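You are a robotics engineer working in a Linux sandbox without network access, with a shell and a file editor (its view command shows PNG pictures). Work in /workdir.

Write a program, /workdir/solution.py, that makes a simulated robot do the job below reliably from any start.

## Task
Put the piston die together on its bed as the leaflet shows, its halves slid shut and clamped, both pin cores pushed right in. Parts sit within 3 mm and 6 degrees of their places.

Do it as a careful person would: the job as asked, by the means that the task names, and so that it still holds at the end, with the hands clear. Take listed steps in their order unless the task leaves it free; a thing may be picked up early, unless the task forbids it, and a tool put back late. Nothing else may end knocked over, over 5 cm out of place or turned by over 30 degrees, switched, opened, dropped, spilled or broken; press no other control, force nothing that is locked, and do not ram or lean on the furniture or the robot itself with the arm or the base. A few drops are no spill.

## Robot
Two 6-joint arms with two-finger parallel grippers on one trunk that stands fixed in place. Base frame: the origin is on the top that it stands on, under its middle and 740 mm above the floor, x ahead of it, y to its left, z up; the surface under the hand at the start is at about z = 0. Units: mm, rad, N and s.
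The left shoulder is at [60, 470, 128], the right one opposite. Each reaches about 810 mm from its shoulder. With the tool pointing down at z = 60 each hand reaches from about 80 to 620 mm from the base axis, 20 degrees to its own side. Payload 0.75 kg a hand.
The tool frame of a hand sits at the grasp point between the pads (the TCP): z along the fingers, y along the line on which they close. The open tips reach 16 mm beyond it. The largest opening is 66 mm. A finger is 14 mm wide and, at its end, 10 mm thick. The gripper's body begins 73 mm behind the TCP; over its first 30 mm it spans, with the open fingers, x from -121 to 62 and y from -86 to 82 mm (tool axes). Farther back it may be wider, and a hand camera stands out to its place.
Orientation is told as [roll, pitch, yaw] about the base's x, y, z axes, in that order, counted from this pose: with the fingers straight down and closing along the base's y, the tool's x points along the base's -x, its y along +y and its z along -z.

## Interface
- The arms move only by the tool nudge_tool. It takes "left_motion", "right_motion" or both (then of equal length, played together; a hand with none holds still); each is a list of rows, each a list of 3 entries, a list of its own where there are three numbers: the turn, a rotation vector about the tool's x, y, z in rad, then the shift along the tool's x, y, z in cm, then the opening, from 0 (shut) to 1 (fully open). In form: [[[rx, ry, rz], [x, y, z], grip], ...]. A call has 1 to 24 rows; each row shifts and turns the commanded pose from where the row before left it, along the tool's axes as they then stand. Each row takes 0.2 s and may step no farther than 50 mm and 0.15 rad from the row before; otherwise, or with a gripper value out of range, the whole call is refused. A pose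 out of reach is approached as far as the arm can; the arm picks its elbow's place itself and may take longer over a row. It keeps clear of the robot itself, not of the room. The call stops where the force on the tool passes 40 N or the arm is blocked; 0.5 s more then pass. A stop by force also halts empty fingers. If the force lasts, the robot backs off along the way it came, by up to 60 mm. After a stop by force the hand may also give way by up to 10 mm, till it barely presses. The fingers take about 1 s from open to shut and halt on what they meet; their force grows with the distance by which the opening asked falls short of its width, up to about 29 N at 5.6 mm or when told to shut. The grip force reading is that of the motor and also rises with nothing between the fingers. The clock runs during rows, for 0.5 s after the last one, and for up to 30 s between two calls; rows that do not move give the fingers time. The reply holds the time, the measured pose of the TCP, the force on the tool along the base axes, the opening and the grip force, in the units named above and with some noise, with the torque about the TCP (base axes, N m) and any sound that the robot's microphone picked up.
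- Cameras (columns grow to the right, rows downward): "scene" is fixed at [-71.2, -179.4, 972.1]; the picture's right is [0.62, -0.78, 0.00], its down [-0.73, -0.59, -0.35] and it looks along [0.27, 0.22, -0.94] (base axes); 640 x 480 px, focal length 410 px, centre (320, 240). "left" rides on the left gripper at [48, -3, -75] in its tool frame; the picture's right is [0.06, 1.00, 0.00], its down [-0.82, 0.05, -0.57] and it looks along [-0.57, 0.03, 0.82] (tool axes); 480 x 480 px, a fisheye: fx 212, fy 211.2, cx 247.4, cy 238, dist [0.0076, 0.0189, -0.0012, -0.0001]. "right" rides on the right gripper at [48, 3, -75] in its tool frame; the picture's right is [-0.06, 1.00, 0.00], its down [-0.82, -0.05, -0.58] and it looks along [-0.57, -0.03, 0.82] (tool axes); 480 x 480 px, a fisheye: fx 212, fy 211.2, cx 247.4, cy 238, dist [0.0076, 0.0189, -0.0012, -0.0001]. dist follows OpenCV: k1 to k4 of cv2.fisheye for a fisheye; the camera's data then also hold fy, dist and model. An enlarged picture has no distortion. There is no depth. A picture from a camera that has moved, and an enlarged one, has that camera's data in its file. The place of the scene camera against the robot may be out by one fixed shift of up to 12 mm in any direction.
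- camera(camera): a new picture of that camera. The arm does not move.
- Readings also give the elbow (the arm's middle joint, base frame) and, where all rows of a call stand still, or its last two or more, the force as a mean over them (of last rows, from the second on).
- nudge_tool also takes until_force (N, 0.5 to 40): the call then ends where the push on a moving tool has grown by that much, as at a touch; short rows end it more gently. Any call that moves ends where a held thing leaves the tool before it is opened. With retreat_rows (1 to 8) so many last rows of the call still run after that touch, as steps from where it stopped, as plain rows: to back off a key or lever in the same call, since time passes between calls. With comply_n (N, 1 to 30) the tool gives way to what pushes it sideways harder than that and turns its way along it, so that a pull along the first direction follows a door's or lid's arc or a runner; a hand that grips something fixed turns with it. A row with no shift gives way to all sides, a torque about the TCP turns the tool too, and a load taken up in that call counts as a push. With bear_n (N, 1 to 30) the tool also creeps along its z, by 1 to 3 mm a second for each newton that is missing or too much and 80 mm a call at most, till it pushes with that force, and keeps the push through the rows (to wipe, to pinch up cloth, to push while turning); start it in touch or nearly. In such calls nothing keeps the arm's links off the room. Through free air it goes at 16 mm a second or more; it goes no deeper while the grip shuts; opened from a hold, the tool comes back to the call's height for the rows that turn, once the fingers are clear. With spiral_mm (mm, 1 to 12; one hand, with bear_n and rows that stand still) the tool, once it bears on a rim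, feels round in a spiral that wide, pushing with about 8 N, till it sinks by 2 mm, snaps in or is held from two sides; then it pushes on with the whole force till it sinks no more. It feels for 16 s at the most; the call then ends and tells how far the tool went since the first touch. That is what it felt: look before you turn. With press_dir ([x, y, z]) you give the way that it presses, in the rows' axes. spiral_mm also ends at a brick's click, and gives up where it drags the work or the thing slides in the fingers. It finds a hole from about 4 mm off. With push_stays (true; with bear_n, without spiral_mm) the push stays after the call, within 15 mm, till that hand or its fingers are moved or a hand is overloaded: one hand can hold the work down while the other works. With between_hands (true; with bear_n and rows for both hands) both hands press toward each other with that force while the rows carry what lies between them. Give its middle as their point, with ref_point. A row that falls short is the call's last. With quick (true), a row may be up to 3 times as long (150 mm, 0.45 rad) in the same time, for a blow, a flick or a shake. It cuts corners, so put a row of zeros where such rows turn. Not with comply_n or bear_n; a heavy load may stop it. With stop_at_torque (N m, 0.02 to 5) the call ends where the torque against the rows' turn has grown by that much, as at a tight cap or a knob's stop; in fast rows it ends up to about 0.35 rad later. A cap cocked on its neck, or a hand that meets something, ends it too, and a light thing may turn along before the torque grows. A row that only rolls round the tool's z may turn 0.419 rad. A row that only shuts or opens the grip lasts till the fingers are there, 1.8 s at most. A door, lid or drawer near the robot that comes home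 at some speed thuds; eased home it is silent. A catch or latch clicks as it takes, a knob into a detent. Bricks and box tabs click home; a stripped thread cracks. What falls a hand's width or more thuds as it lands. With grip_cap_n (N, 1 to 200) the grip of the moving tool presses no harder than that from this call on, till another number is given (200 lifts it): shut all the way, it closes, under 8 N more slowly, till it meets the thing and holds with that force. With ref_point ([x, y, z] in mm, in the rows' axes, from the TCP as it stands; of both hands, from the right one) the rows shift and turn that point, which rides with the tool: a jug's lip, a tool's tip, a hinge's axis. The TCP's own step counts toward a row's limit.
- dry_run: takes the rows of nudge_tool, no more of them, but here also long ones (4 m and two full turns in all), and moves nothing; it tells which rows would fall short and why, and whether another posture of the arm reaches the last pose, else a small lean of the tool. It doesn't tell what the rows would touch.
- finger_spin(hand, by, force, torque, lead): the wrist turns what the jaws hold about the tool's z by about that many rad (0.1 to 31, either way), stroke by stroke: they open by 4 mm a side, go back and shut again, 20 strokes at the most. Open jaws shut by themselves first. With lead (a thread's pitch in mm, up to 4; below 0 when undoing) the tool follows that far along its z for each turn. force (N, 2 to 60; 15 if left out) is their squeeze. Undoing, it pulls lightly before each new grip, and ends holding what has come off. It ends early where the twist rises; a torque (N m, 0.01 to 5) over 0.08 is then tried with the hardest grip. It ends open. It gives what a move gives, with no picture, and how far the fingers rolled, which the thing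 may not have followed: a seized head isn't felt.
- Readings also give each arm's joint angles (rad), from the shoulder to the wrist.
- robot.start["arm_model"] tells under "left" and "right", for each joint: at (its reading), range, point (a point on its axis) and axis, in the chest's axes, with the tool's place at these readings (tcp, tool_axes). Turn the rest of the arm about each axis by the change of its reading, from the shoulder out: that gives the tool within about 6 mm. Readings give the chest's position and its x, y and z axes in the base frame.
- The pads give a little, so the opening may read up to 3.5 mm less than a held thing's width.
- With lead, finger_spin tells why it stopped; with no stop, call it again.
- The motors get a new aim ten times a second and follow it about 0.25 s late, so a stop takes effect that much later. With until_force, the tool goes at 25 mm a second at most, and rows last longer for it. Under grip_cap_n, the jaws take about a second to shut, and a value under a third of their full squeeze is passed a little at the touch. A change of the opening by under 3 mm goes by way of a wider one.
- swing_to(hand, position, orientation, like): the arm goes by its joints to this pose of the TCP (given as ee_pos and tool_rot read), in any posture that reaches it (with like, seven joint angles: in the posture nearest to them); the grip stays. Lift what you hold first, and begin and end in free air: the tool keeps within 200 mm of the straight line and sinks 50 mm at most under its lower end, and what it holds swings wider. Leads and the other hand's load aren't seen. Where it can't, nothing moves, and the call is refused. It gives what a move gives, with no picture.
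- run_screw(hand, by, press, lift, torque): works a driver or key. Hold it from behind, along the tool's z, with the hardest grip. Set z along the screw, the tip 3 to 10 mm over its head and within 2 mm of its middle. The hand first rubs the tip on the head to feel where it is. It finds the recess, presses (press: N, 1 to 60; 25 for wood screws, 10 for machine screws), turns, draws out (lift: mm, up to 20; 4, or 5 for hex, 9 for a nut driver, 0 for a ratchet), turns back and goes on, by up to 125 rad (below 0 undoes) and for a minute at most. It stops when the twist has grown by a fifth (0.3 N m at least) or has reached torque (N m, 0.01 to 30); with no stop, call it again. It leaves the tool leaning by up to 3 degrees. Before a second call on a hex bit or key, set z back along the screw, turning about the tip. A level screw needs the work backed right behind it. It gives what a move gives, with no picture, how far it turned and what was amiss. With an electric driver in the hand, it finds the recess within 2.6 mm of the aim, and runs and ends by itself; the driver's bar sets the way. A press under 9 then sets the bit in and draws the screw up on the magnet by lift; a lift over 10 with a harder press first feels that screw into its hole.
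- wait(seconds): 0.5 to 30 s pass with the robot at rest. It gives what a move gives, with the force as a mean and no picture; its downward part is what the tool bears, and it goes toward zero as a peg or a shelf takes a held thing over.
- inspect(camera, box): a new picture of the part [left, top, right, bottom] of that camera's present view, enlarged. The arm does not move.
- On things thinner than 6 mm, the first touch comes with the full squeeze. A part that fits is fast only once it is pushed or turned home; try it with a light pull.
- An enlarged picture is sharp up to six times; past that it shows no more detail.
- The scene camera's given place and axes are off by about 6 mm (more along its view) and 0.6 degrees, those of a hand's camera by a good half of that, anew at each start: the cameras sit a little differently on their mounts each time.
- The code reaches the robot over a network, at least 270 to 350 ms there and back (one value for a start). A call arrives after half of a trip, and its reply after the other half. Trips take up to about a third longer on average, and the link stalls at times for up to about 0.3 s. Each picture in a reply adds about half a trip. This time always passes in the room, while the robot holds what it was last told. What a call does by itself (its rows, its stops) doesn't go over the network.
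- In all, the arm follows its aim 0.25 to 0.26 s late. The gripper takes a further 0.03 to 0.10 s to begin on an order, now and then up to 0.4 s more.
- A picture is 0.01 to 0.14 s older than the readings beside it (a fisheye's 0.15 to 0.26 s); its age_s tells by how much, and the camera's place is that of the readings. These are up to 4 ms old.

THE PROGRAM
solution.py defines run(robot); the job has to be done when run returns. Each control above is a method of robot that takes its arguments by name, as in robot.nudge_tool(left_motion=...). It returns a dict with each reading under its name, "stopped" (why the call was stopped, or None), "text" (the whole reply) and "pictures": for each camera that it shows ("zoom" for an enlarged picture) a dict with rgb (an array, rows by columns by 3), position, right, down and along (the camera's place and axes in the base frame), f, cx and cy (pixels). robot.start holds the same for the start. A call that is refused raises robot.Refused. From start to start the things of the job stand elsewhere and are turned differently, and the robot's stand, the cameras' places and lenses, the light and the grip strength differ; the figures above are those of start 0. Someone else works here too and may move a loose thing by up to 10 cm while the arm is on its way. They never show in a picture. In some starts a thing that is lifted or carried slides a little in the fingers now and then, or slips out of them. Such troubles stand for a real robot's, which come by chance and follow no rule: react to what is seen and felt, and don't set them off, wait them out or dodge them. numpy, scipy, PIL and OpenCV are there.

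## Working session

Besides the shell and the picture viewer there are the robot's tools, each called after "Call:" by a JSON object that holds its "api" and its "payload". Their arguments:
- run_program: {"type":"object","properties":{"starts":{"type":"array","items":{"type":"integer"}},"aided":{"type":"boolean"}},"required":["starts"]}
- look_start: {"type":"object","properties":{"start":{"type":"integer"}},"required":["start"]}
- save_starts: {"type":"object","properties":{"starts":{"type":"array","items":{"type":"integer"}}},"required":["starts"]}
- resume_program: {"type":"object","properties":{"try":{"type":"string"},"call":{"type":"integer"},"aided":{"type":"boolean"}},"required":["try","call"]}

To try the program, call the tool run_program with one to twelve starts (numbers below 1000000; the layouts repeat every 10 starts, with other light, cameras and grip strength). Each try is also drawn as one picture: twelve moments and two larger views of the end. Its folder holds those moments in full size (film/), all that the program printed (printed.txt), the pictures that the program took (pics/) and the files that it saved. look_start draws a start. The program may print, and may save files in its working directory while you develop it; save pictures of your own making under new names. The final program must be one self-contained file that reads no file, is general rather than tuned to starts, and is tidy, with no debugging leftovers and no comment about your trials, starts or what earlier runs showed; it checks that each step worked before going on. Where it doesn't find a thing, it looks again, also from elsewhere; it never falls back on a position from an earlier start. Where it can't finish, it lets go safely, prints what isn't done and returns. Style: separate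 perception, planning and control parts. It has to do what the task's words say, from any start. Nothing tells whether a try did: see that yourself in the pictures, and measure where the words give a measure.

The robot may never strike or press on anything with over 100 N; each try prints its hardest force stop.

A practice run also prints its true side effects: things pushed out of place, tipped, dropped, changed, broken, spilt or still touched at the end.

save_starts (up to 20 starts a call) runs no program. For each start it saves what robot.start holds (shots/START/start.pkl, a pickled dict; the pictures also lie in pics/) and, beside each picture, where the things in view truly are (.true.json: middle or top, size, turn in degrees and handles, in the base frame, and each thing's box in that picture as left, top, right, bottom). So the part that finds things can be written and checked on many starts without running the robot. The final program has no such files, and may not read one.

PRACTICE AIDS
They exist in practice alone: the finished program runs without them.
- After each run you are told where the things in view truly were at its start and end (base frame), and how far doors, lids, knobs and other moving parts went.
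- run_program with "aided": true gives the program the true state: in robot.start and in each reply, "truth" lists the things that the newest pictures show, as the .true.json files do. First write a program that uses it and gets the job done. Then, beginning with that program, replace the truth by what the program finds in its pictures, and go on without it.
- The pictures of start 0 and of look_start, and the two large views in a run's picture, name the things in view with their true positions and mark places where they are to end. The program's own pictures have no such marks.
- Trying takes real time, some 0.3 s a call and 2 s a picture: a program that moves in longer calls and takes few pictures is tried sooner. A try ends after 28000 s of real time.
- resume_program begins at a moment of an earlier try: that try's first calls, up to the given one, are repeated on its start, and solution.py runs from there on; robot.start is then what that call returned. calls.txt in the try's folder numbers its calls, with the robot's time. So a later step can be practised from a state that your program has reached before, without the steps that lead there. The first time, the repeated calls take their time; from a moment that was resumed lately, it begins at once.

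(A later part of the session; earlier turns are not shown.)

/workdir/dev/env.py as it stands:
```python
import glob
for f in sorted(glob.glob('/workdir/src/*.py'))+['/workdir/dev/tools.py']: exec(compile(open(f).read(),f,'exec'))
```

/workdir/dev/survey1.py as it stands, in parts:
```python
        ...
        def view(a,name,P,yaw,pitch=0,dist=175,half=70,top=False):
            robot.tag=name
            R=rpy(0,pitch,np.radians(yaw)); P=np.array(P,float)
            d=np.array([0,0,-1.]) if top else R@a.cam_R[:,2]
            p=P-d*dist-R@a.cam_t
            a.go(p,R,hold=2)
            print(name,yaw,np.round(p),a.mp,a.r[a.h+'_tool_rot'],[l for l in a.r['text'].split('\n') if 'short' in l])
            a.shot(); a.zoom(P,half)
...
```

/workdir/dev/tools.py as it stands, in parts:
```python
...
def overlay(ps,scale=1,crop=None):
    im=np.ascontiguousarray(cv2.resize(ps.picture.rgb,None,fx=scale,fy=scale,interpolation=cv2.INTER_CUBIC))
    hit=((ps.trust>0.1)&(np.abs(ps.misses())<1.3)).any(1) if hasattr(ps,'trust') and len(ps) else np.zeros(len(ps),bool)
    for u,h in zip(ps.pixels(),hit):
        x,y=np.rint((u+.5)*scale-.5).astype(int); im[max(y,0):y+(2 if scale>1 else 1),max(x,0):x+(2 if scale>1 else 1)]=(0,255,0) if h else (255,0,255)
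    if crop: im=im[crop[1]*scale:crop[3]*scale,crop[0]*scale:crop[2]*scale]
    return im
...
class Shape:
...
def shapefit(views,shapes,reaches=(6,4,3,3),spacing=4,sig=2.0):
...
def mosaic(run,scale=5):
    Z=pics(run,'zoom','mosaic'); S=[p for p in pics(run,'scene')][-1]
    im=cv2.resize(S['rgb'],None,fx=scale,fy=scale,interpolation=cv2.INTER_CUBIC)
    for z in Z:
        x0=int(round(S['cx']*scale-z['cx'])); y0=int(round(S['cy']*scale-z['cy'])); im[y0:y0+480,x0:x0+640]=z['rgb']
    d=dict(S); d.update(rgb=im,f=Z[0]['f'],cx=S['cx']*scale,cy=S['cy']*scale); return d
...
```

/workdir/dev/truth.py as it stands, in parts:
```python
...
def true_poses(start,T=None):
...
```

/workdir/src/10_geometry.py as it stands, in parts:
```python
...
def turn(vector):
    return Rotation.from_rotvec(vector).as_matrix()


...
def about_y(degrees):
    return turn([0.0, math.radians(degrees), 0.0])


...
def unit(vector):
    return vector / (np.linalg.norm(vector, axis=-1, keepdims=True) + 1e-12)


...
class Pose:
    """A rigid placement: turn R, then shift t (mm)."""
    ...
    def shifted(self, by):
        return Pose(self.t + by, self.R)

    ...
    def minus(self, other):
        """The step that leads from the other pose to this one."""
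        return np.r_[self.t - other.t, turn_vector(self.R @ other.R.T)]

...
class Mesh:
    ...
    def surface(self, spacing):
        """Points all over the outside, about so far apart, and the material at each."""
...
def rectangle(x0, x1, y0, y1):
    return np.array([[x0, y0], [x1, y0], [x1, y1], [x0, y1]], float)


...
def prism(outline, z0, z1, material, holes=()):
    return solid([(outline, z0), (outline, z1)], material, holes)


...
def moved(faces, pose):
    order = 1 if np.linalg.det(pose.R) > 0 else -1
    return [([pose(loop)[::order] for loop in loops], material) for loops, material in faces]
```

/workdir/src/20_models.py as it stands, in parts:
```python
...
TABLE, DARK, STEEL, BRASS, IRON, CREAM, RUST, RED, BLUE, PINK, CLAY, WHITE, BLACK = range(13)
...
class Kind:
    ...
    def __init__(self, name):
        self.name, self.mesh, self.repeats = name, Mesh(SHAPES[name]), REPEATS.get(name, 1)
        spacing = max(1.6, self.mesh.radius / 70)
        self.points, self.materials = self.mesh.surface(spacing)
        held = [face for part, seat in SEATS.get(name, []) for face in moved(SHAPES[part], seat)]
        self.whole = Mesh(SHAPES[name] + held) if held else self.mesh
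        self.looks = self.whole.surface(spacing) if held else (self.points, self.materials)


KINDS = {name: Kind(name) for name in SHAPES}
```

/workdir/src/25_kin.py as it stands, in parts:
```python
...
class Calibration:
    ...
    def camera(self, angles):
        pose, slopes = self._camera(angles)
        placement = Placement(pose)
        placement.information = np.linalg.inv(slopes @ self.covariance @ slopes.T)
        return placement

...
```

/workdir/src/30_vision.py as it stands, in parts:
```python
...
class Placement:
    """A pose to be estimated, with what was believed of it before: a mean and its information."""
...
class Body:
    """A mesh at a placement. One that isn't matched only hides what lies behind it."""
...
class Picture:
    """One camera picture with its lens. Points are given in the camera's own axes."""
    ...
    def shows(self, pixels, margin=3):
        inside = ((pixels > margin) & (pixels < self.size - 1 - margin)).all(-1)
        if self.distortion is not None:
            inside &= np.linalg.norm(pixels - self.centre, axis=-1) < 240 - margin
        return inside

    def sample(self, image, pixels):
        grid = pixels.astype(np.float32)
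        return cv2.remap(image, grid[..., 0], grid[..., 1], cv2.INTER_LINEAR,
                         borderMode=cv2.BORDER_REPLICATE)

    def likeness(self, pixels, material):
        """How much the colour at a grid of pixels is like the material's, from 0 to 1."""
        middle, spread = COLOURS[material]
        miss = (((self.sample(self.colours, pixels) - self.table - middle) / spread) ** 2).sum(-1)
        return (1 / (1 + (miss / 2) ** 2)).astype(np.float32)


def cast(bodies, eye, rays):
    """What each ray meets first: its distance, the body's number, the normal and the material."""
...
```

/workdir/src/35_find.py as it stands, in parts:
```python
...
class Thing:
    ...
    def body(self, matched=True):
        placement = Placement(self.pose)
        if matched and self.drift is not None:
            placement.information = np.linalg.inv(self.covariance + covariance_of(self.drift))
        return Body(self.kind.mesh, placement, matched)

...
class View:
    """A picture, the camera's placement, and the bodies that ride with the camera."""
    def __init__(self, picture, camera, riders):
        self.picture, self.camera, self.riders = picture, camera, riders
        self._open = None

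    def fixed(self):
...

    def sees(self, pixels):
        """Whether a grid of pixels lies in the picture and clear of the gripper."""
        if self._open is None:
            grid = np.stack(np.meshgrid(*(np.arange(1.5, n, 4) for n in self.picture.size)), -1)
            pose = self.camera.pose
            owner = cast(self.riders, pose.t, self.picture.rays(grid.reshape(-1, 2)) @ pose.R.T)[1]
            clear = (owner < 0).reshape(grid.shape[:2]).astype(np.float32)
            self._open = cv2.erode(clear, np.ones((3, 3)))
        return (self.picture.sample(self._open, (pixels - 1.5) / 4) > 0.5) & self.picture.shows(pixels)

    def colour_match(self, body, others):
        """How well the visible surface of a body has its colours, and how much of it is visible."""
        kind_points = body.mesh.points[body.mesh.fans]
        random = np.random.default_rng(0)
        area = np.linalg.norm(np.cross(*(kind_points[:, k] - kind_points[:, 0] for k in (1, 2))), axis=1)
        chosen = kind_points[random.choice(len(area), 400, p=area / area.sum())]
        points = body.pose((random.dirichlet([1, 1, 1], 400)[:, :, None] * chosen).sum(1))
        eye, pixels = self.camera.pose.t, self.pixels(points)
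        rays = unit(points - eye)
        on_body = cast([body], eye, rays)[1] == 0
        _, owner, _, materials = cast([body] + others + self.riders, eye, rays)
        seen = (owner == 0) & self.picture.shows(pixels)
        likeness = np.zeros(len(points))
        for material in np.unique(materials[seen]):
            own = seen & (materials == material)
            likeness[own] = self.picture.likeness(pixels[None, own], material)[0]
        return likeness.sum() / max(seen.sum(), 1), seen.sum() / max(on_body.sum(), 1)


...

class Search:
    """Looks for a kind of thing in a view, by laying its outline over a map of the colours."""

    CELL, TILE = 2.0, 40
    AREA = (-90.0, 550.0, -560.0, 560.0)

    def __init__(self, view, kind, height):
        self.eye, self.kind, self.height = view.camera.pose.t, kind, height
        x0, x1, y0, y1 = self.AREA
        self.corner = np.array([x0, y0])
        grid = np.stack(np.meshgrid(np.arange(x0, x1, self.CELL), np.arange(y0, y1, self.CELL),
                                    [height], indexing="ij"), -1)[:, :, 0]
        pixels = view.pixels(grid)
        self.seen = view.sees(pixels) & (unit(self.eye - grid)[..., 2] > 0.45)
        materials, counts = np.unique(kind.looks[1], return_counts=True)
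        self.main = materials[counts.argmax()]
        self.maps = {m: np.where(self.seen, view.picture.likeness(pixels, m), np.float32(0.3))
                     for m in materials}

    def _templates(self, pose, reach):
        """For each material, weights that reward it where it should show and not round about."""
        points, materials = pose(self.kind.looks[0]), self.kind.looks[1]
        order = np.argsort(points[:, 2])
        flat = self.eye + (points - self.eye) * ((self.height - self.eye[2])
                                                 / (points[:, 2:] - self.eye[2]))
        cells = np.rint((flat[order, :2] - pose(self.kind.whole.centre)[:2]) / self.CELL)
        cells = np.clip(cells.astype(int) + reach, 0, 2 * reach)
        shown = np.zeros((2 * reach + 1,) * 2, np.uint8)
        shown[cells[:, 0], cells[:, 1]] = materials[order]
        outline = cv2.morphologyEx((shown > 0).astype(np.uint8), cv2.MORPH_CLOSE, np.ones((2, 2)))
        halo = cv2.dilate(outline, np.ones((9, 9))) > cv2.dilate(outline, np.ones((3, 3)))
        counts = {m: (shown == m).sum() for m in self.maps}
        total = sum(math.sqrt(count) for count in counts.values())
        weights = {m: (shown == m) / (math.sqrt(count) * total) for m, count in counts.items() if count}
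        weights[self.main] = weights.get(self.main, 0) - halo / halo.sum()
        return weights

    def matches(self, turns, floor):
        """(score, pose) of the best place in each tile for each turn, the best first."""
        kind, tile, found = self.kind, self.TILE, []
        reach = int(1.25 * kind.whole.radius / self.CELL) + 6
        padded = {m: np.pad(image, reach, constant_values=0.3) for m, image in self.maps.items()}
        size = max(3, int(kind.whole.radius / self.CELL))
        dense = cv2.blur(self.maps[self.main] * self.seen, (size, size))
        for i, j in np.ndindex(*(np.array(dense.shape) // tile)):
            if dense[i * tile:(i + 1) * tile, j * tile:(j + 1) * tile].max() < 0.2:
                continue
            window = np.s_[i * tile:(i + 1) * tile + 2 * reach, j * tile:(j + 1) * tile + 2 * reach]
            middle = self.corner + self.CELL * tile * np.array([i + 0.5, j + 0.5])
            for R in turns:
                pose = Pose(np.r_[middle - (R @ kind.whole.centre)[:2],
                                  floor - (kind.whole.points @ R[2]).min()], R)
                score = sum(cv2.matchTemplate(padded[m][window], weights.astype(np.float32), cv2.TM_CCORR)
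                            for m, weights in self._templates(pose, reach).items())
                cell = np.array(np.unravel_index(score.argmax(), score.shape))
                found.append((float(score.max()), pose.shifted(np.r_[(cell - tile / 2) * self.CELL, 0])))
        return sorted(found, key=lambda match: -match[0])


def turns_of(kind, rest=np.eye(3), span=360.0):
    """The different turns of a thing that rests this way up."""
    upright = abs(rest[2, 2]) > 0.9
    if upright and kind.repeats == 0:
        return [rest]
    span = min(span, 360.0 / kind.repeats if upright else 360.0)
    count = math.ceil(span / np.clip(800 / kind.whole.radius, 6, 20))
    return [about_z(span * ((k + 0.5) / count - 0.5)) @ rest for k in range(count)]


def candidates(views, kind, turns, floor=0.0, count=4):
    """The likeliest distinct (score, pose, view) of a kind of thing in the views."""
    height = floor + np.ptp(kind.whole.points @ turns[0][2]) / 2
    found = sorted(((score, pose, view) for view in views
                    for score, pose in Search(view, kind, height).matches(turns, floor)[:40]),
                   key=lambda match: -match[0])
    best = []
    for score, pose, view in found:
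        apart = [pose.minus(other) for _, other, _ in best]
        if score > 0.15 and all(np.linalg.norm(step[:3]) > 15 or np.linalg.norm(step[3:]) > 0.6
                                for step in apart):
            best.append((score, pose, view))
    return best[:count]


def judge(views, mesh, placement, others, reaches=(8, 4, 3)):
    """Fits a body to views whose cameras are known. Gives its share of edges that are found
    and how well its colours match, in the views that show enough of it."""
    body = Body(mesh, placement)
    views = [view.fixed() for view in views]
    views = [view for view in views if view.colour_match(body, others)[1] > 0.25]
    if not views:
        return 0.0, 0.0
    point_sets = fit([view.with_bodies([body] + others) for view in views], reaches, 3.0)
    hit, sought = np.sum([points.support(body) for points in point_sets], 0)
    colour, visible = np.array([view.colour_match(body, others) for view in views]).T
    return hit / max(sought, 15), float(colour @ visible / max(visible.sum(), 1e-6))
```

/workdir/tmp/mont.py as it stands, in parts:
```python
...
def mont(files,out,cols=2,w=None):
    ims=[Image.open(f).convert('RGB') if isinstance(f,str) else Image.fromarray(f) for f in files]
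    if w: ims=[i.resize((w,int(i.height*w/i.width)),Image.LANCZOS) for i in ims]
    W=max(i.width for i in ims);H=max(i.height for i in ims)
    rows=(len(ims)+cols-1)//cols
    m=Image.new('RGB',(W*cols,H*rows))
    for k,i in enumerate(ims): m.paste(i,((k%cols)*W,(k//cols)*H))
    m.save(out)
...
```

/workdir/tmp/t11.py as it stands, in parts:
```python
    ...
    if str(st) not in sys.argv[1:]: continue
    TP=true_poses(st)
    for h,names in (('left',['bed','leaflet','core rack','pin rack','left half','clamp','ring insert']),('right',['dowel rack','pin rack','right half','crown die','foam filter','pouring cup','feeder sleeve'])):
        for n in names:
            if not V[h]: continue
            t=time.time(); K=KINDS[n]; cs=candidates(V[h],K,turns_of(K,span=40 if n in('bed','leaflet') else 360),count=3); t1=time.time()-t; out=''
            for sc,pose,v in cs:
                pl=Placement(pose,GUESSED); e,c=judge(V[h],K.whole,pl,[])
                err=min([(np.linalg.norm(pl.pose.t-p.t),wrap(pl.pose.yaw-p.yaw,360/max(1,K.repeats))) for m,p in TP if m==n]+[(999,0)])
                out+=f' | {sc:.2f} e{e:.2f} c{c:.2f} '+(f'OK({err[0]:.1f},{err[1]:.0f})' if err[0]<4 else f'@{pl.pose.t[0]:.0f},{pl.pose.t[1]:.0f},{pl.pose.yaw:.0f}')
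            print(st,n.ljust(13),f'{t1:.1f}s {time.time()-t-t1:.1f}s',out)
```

```bash
cd /workdir; python - <<'E'
s=open('src/35_find.py').read()
a=s.index('class Search:'); b=s.index('def turns_of')
s=s[:a]+'''class Search:
    """Looks for a kind of thing in a view, by laying its outline over a map of the colours."""

    AREA = (-90.0, 620.0, -560.0, 560.0)

    def __init__(self, view, kind, height, known):
        self.eye, self.kind, self.height = view.camera.pose.t, kind, height
        x0, x1, y0, y1 = self.AREA
        self.corner, self.cell = np.array([x0, y0]), kind.spacing / 0.8
        grid = np.stack(np.meshgrid(np.arange(x0, x1, self.cell), np.arange(y0, y1, self.cell),
                                    [height], indexing="ij"), -1)[:, :, 0]
        pixels = view.pixels(grid)
        self.seen = view.sees(pixels, known) & (unit(self.eye - grid)[..., 2] > 0.3)
        materials, counts = np.unique(kind.looks[1], return_counts=True)
        self.main, self.shares = materials[counts.argmax()], dict(zip(materials, counts / counts.sum()))
        self.maps = {m: np.where(self.seen, view.picture.likeness(pixels, m), np.float32(0.25))
                     for m in materials}

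    def _seeds(self, count):
        """The cells round which the thing's colours stand out most."""
        size = 0.45 * self.kind.whole.radius / self.cell
        inner = {m: cv2.GaussianBlur(image * self.seen, (0, 0), size) for m, image in self.maps.items()}
        merit = inner[self.main] - 0.8 * cv2.GaussianBlur(self.maps[self.main] * self.seen, (0, 0), 2 * size)
        for material, share in self.shares.items():
            merit = merit * np.minimum(1.0, 0.2 + inner[material] / (0.2 * share))
        peaks = np.argwhere((merit == cv2.dilate(merit, np.ones((int(size) + 2,) * 2))) & (merit > 0.03))
        return peaks[np.argsort(-merit[tuple(peaks.T)])[:count]]

    def _templates(self, pose, reach):
        """For each material, weights that reward it where it should show and not round about."""
        points, materials = pose(self.kind.looks[0]), self.kind.looks[1]
        order = np.argsort(points[:, 2])
        flat = self.eye + (points - self.eye) * ((self.height - self.eye[2])
                                                 / np.minimum(points[:, 2:] - self.eye[2], -20))
        cells = np.rint((flat[order, :2] - pose(self.kind.whole.centre)[:2]) / self.cell)
        cells = np.clip(cells.astype(int) + reach, 0, 2 * reach)
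        shown = np.zeros((2 * reach + 1,) * 2, np.uint8)
        shown[cells[:, 0], cells[:, 1]] = materials[order]
        outline = cv2.dilate((shown > 0).astype(np.uint8), np.ones((3, 3)))
        halo = cv2.dilate(outline, np.ones((7, 7))) > outline
        counts = {m: (shown == m).sum() for m in self.maps}
        total = sum(math.sqrt(count) for count in counts.values())
        weights = {m: (shown == m) / (math.sqrt(count) * total) for m, count in counts.items() if count}
        weights[self.main] = weights.get(self.main, 0) - halo / max(halo.sum(), 1)
        return weights

    def matches(self, turns, floor, seeds=5):
        """(score, pose) of the best place round each seed for each turn."""
        kind, found = self.kind, []
        reach = int(1.25 * kind.whole.radius / self.cell) + 6
        play = int(0.7 * kind.whole.radius / self.cell) + 3
        padded = {m: np.pad(image, reach + play, constant_values=0.25) for m, image in self.maps.items()}
        for i, j in self._seeds(seeds):
            window = np.s_[i:i + 2 * (reach + play) + 1, j:j + 2 * (reach + play) + 1]
            middle = self.corner + self.cell * np.array([i, j])
            for R in turns:
                pose = Pose(np.r_[middle - (R @ kind.whole.centre)[:2],
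                                  floor - (kind.whole.points @ R[2]).min()], R)
                score = sum(cv2.matchTemplate(padded[m][window], weights.astype(np.float32), cv2.TM_CCORR)
                            for m, weights in self._templates(pose, reach).items())
                cell = np.array(np.unravel_index(score.argmax(), score.shape))
                found.append((float(score.max()), pose.shifted(np.r_[(cell - play) * self.cell, 0])))
        return found


'''+s[b:]
a=s.index('def candidates'); b=s.index('def judge')
s=s[:a]+'''def candidates(views, kind, turns, known, floor=0.0, count=6):
    """The likeliest distinct poses of a kind of thing in the views, beside the known bodies."""
    height = floor + np.ptp(kind.whole.points @ turns[0][2]) / 2
    found = [match for view in views for match in Search(view, kind, height, known).matches(turns, floor)]
    best = []
    for score, pose in sorted(found, key=lambda match: -match[0]):
        apart = [pose.minus(other) for other in best]
        if score > 0.12 and all(np.linalg.norm(step[:3]) > 12 or np.linalg.norm(step[3:]) > 0.5
                                for step in apart):
            best.append(pose)
        if len(best) == count:
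            break
    return best


'''+s[b:]
a=s.index('    def sees('); b=s.index('    def colour_match')
s=s[:a]+'''    def sees(self, pixels, known=()):
        """Whether a grid of pixels lies in the picture, clear of the gripper and known bodies."""
        grid = np.stack(np.meshgrid(*(np.arange(1.5, n, 4) for n in self.picture.size)), -1)
        pose = self.camera.pose
        rays = self.picture.rays(grid.reshape(-1, 2)) @ pose.R.T
        clear = (cast(self.riders + list(known), pose.t, rays)[1] < 0).reshape(grid.shape[:2])
        near = self.picture.sample(cv2.blur(clear.astype(np.float32), (2, 2), anchor=(0, 0)), (pixels - 3.5) / 4)
        return (near > 0.8) & self.picture.shows(pixels)

'''+s[b:]
s=s.replace("        self._open = None\n","")
open('src/35_find.py','w').write(s)
s=open('src/20_models.py').read()
s=s.replace('''        spacing = max(1.6, self.mesh.radius / 70)
        self.points, self.materials = self.mesh.surface(spacing)
''','''        self.spacing = max(1.6, self.mesh.radius / 38)
        self.points, self.materials = self.mesh.surface(self.spacing)
''').replace('self.whole.surface(spacing)','self.whole.surface(self.spacing)')
open('src/20_models.py','w').write(s)
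E
cat > tmp/t12.py <<'E'
exec(open('dev/env.py').read()); exec(open('dev/truth.py').read())
def leaf(w=210,h=297,a=26,t=2): return moved(prism(rectangle(0,t,-w,w),0,h,CREAM),Pose(R=about_y(a)))
L=Shape(leaf,fixed=('t',)); views=[]; pls=[]
for st,(x,y,yaw) in ((1,(465,-5,-1)),(3,(425,150,-1)),(7,(441,-22,0)),(12,(440,150,0))):
    t,R,f,c=pickle.load(open(f'tmp/cam{st}.pkl','rb')); m=mosaic(f'006_start{st}'); small=dict(m); small.update(rgb=cv2.resize(m['rgb'],None,fx=.2,fy=.2,interpolation=cv2.INTER_AREA),f=m['f']/5,cx=m['cx']/5,cy=m['cy']/5)
    cam=Placement(Pose(t,R)); V=View(Picture(small),cam,[]); K=KINDS['leaflet']; cs=candidates([V],K,turns_of(K,span=48),[])
    res=[]
    for p in cs:
        pl=Placement(p,(20,20,.3,.2,.2,10)); res.append((judge([V],K.mesh,pl,[],(12,8,4)),pl))
    print(st,[(np.round(r[0],2),r[1].pose.t[:2],round(r[1].pose.yaw)) for r in res][:3])
    pl=max(res,key=lambda r:r[0][0])[1]; views.append((V.picture,cam,[L.body(pl)]))
sets=shapefit(views,[L],(10,8,6,4,3),sig=6)
print([(v[2][0].pose.t,v[2][0].pose.yaw) for v in views])
mont([overlay(p) for p in sets],'tmp/a.png',2)
E
export OMP_NUM_THREADS=1 OPENBLAS_NUM_THREADS=1; python tmp/t12.py
python - <<'E'
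s=open('/workdir/tmp/t11.py').read()
s=s.replace("cs=candidates(V[h],K,turns_of(K,span=40 if n in('bed','leaflet') else 360),count=3)","cs=candidates(V[h],K,turns_of(K,span=48 if n in('bed','leaflet') else 360),known,count=3)").replace("for sc,pose,v in cs:","for pose in cs:").replace("{sc:.2f} ","").replace("    TP=true_poses(st)\n","    TP=true_poses(st); known=[]\n").replace("            print(st,","            known+=[Body(K.whole,Placement(p),False) for m,p in TP if m==n and n!='pin rack']\n            print(st,").replace("K.whole,pl,[])","K.whole,pl,known)").replace("'leaflet','core","'core")
open('/workdir/tmp/t11.py','w').write(s)
E
python tmp/t11.py 21 23 | cut -c1-130
```

```text
1 [(array([0.61, 0.57]), array([466.82,  -7.39]), 2), (array([0.29, 0.52]), array([473.79,  22.42]), -5), (array([0.41, 0.52]), array([469.13,  21.75]), -4)]
3 [(array([0.48, 0.52]), array([423.43, 144.34]), -1), (array([0.56, 0.54]), array([411.29, 219.  ]), -17), (array([0.39, 0.5 ]), array([431.37, 180.49]), -5)]
7 [(array([0.84, 0.67]), array([ 466.41, -111.24]), -1), (array([0.26, 0.66]), array([441.2 , -66.08]), -9), (array([0.5 , 0.64]), array([406.03, -92.63]), 5)]
12 [(array([0.75, 0.65]), array([452.26,  59.87]), -7), (array([0.45, 0.69]), array([431.33,  54.63]), -2), (array([0.76, 0.65]), array([452.35,  59.91]), -7)]
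leaf w=210.42?, h=304.37?, a=28.06
[(array([455.91,   8.55,   0.85]), -1.0989892457436061), (array([379.82, 198.32,   0.81]), -18.098279038754537), (array([ 452.18, -109.42,    0.86]), -0.08417300719781422), (array([439.49,  59.22,   0.96]), -5.887022064871133)]
21 bed           0.9s 0.9s  | e0.84 c0.82 OK(0.4,0) | e0.30 c0.66 @201,2,-7 | e0.26 c0.65 @206,5,14
21 core rack     3.1s 0.8s  | e0.86 c0.67 OK(0.3,-0) | e0.30 c0.57 @267,319,11 | e0.23 c0.31 @218,282,85
21 pin rack      2.2s 0.6s  | e0.88 c0.68 OK(0.2,-0) | e0.69 c0.47 OK(0.1,1) | e0.86 c0.68 OK(0.3,-0)
21 left half     2.2s 0.8s  | e0.82 c0.64 OK(1.2,0) | e0.21 c0.78 @444,155,-109 | e0.25 c0.50 @275,205,177
21 clamp         0.6s 0.3s  | e0.88 c0.77 OK(0.4,-0) | e0.83 c0.82 OK(0.2,-1) | e0.50 c0.72 OK(1.6,34)
21 ring insert   0.5s 0.3s  | e0.55 c0.64 @169,-282,-3 | e0.52 c0.81 @568,-222,0 | e0.46 c0.70 @219,-387,0
21 dowel rack    1.1s 0.5s  | e0.93 c0.70 OK(0.3,-0) | e0.20 c0.42 @153,-289,50 | e0.18 c0.43 @185,-290,-53
21 pin rack      1.7s 0.7s  | e0.96 c0.71 OK(0.3,0) | e0.87 c0.71 OK(0.4,-0) | e0.64 c0.45 OK(2.8,0)
21 right half    1.4s 0.6s  | e0.85 c0.71 OK(1.0,0) | e0.29 c0.53 @302,-178,173 | e0.32 c0.64 @362,-148,-5
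21 crown die     0.6s 0.5s  | e0.84 c0.68 OK(0.7,0) | e0.41 c0.59 @362,-310,137 | e0.30 c0.70 @354,-297,-71
21 foam filter   0.5s 0.2s  | e1.00 c0.71 OK(0.7,-21)
21 pouring cup   0.4s 0.1s  | e0.90 c0.84 OK(0.7,-2)
21 feeder sleeve 0.4s 0.2s  | e0.99 c0.85 OK(0.2,21) | e0.22 c0.86 @486,98,-0 | e0.25 c0.89 @472,94,0
23 bed           0.6s 0.6s  | e0.83 c0.77 OK(0.2,0) | e0.20 c0.60 @222,57,15 | e0.25 c0.61 @198,53,-10
23 core rack     2.2s 0.4s  | e0.80 c0.65 OK(0.2,-0) | e0.37 c0.61 @271,370,6 | e0.24 c0.43 @496,-20,-79
23 pin rack      1.5s 0.6s  | e0.84 c0.64 OK(0.2,-0) | e0.64 c0.57 OK(1.3,1) | e0.69 c0.56 OK(1.1,0)
23 left half     2.2s 0.9s  | e0.77 c0.74 OK(0.2,0) | e0.42 c0.65 @201,-156,51 | e0.25 c0.59 @279,221,157
23 clamp         0.6s 0.5s  | e0.73 c0.81 OK(1.0,2) | e0.92 c0.74 OK(0.3,-0) | e0.92 c0.74 OK(0.3,1)
23 ring insert   0.5s 0.5s  | e0.42 c0.52 @483,158,0 | e0.26 c0.55 @137,-442,0 | e0.56 c0.66 @244,-343,-11
23 dowel rack    1.6s 0.8s  | e0.86 c0.72 OK(0.1,-0) | e0.30 c0.43 @144,-222,1 | e0.24 c0.41 @153,-240,52
23 pin rack      2.1s 0.7s  | e0.92 c0.68 OK(0.1,0) | e0.89 c0.67 OK(0.1,-0) | e0.23 c0.36 OK(1.7,57)
23 right half    1.8s 0.5s  | e0.87 c0.78 OK(0.5,-0) | e0.25 c0.56 @199,-144,-147 | e0.20 c0.54 @213,-140,-141
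23 crown die     0.5s 0.5s  | e0.79 c0.72 OK(0.2,0) | e0.40 c0.68 @345,-255,122 | e0.34 c0.71 @341,-241,-77
23 foam filter   0.3s 0.1s  | e0.99 c0.71 OK(0.4,-10) | e0.47 c0.20 @583,235,-0
23 pouring cup   0.4s 0.1s  | e0.93 c0.72 OK(0.1,-24)
23 feeder sleeve 0.4s 0.2s  | e0.98 c0.74 OK(0.4,-27) | e0.13 c0.80 @436,76,0 | e0.40 c0.92 @533,185,-0
```

View /workdir/tmp/a.png

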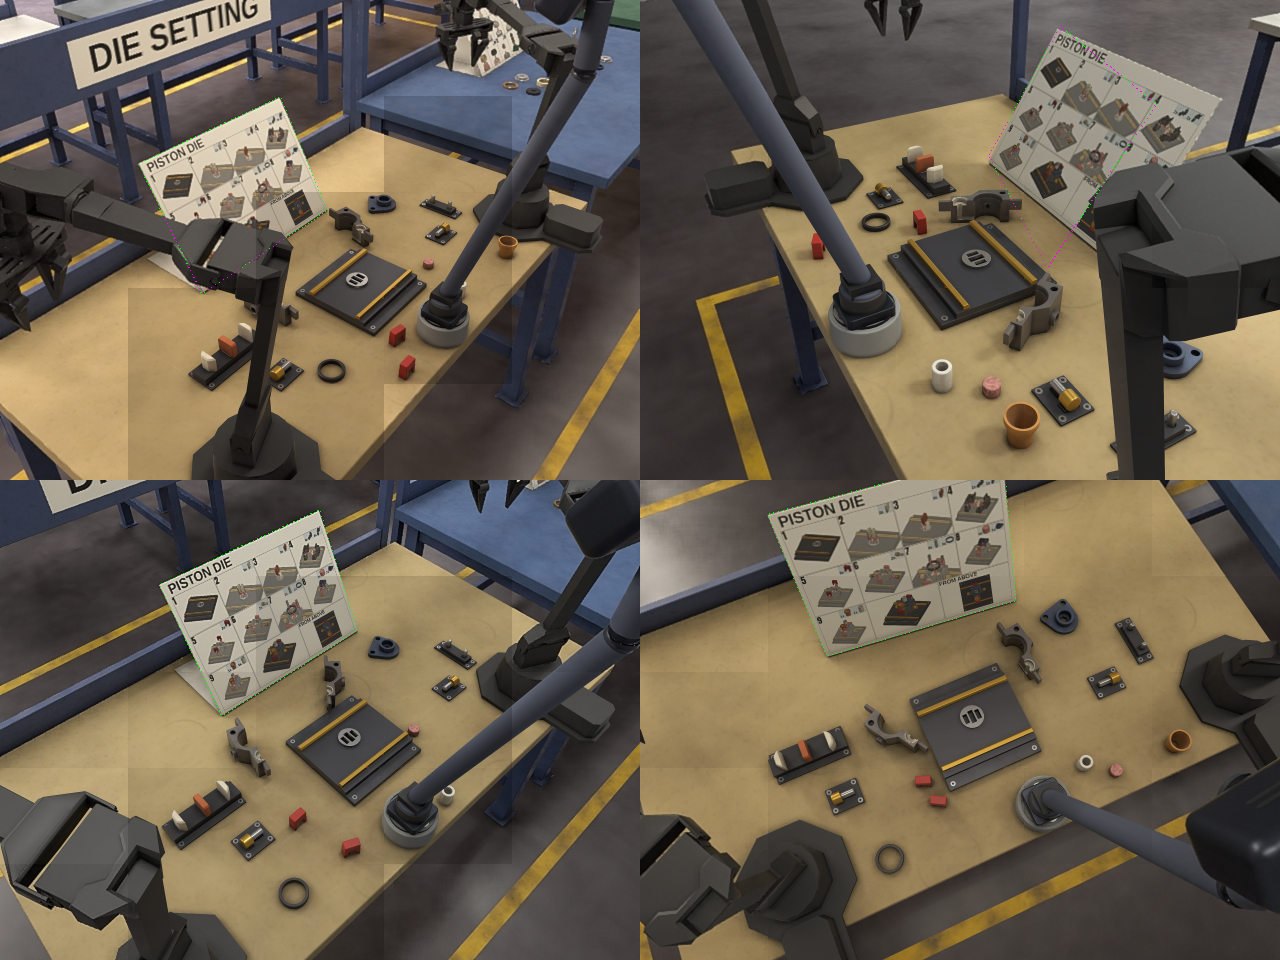

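```bash
cd /workdir && ls && wc -l src/*.py dev/*.py
```

```text
build.sh
dev
pics
runs
shots
solution.py
src
start0
tmp
  237 src/10_geometry.py
  174 src/20_models.py
  111 src/25_kin.py
  276 src/30_vision.py
  205 src/35_find.py
  154 src/50_control.py
   54 dev/base.py
    2 dev/env.py
   15 dev/exp1.py
   12 dev/exp2.py
   11 dev/log.py
   99 dev/models0.py
   33 dev/survey1.py
   17 dev/survey2.py
   79 dev/tools.py
   20 dev/truth.py
 1499 total
```

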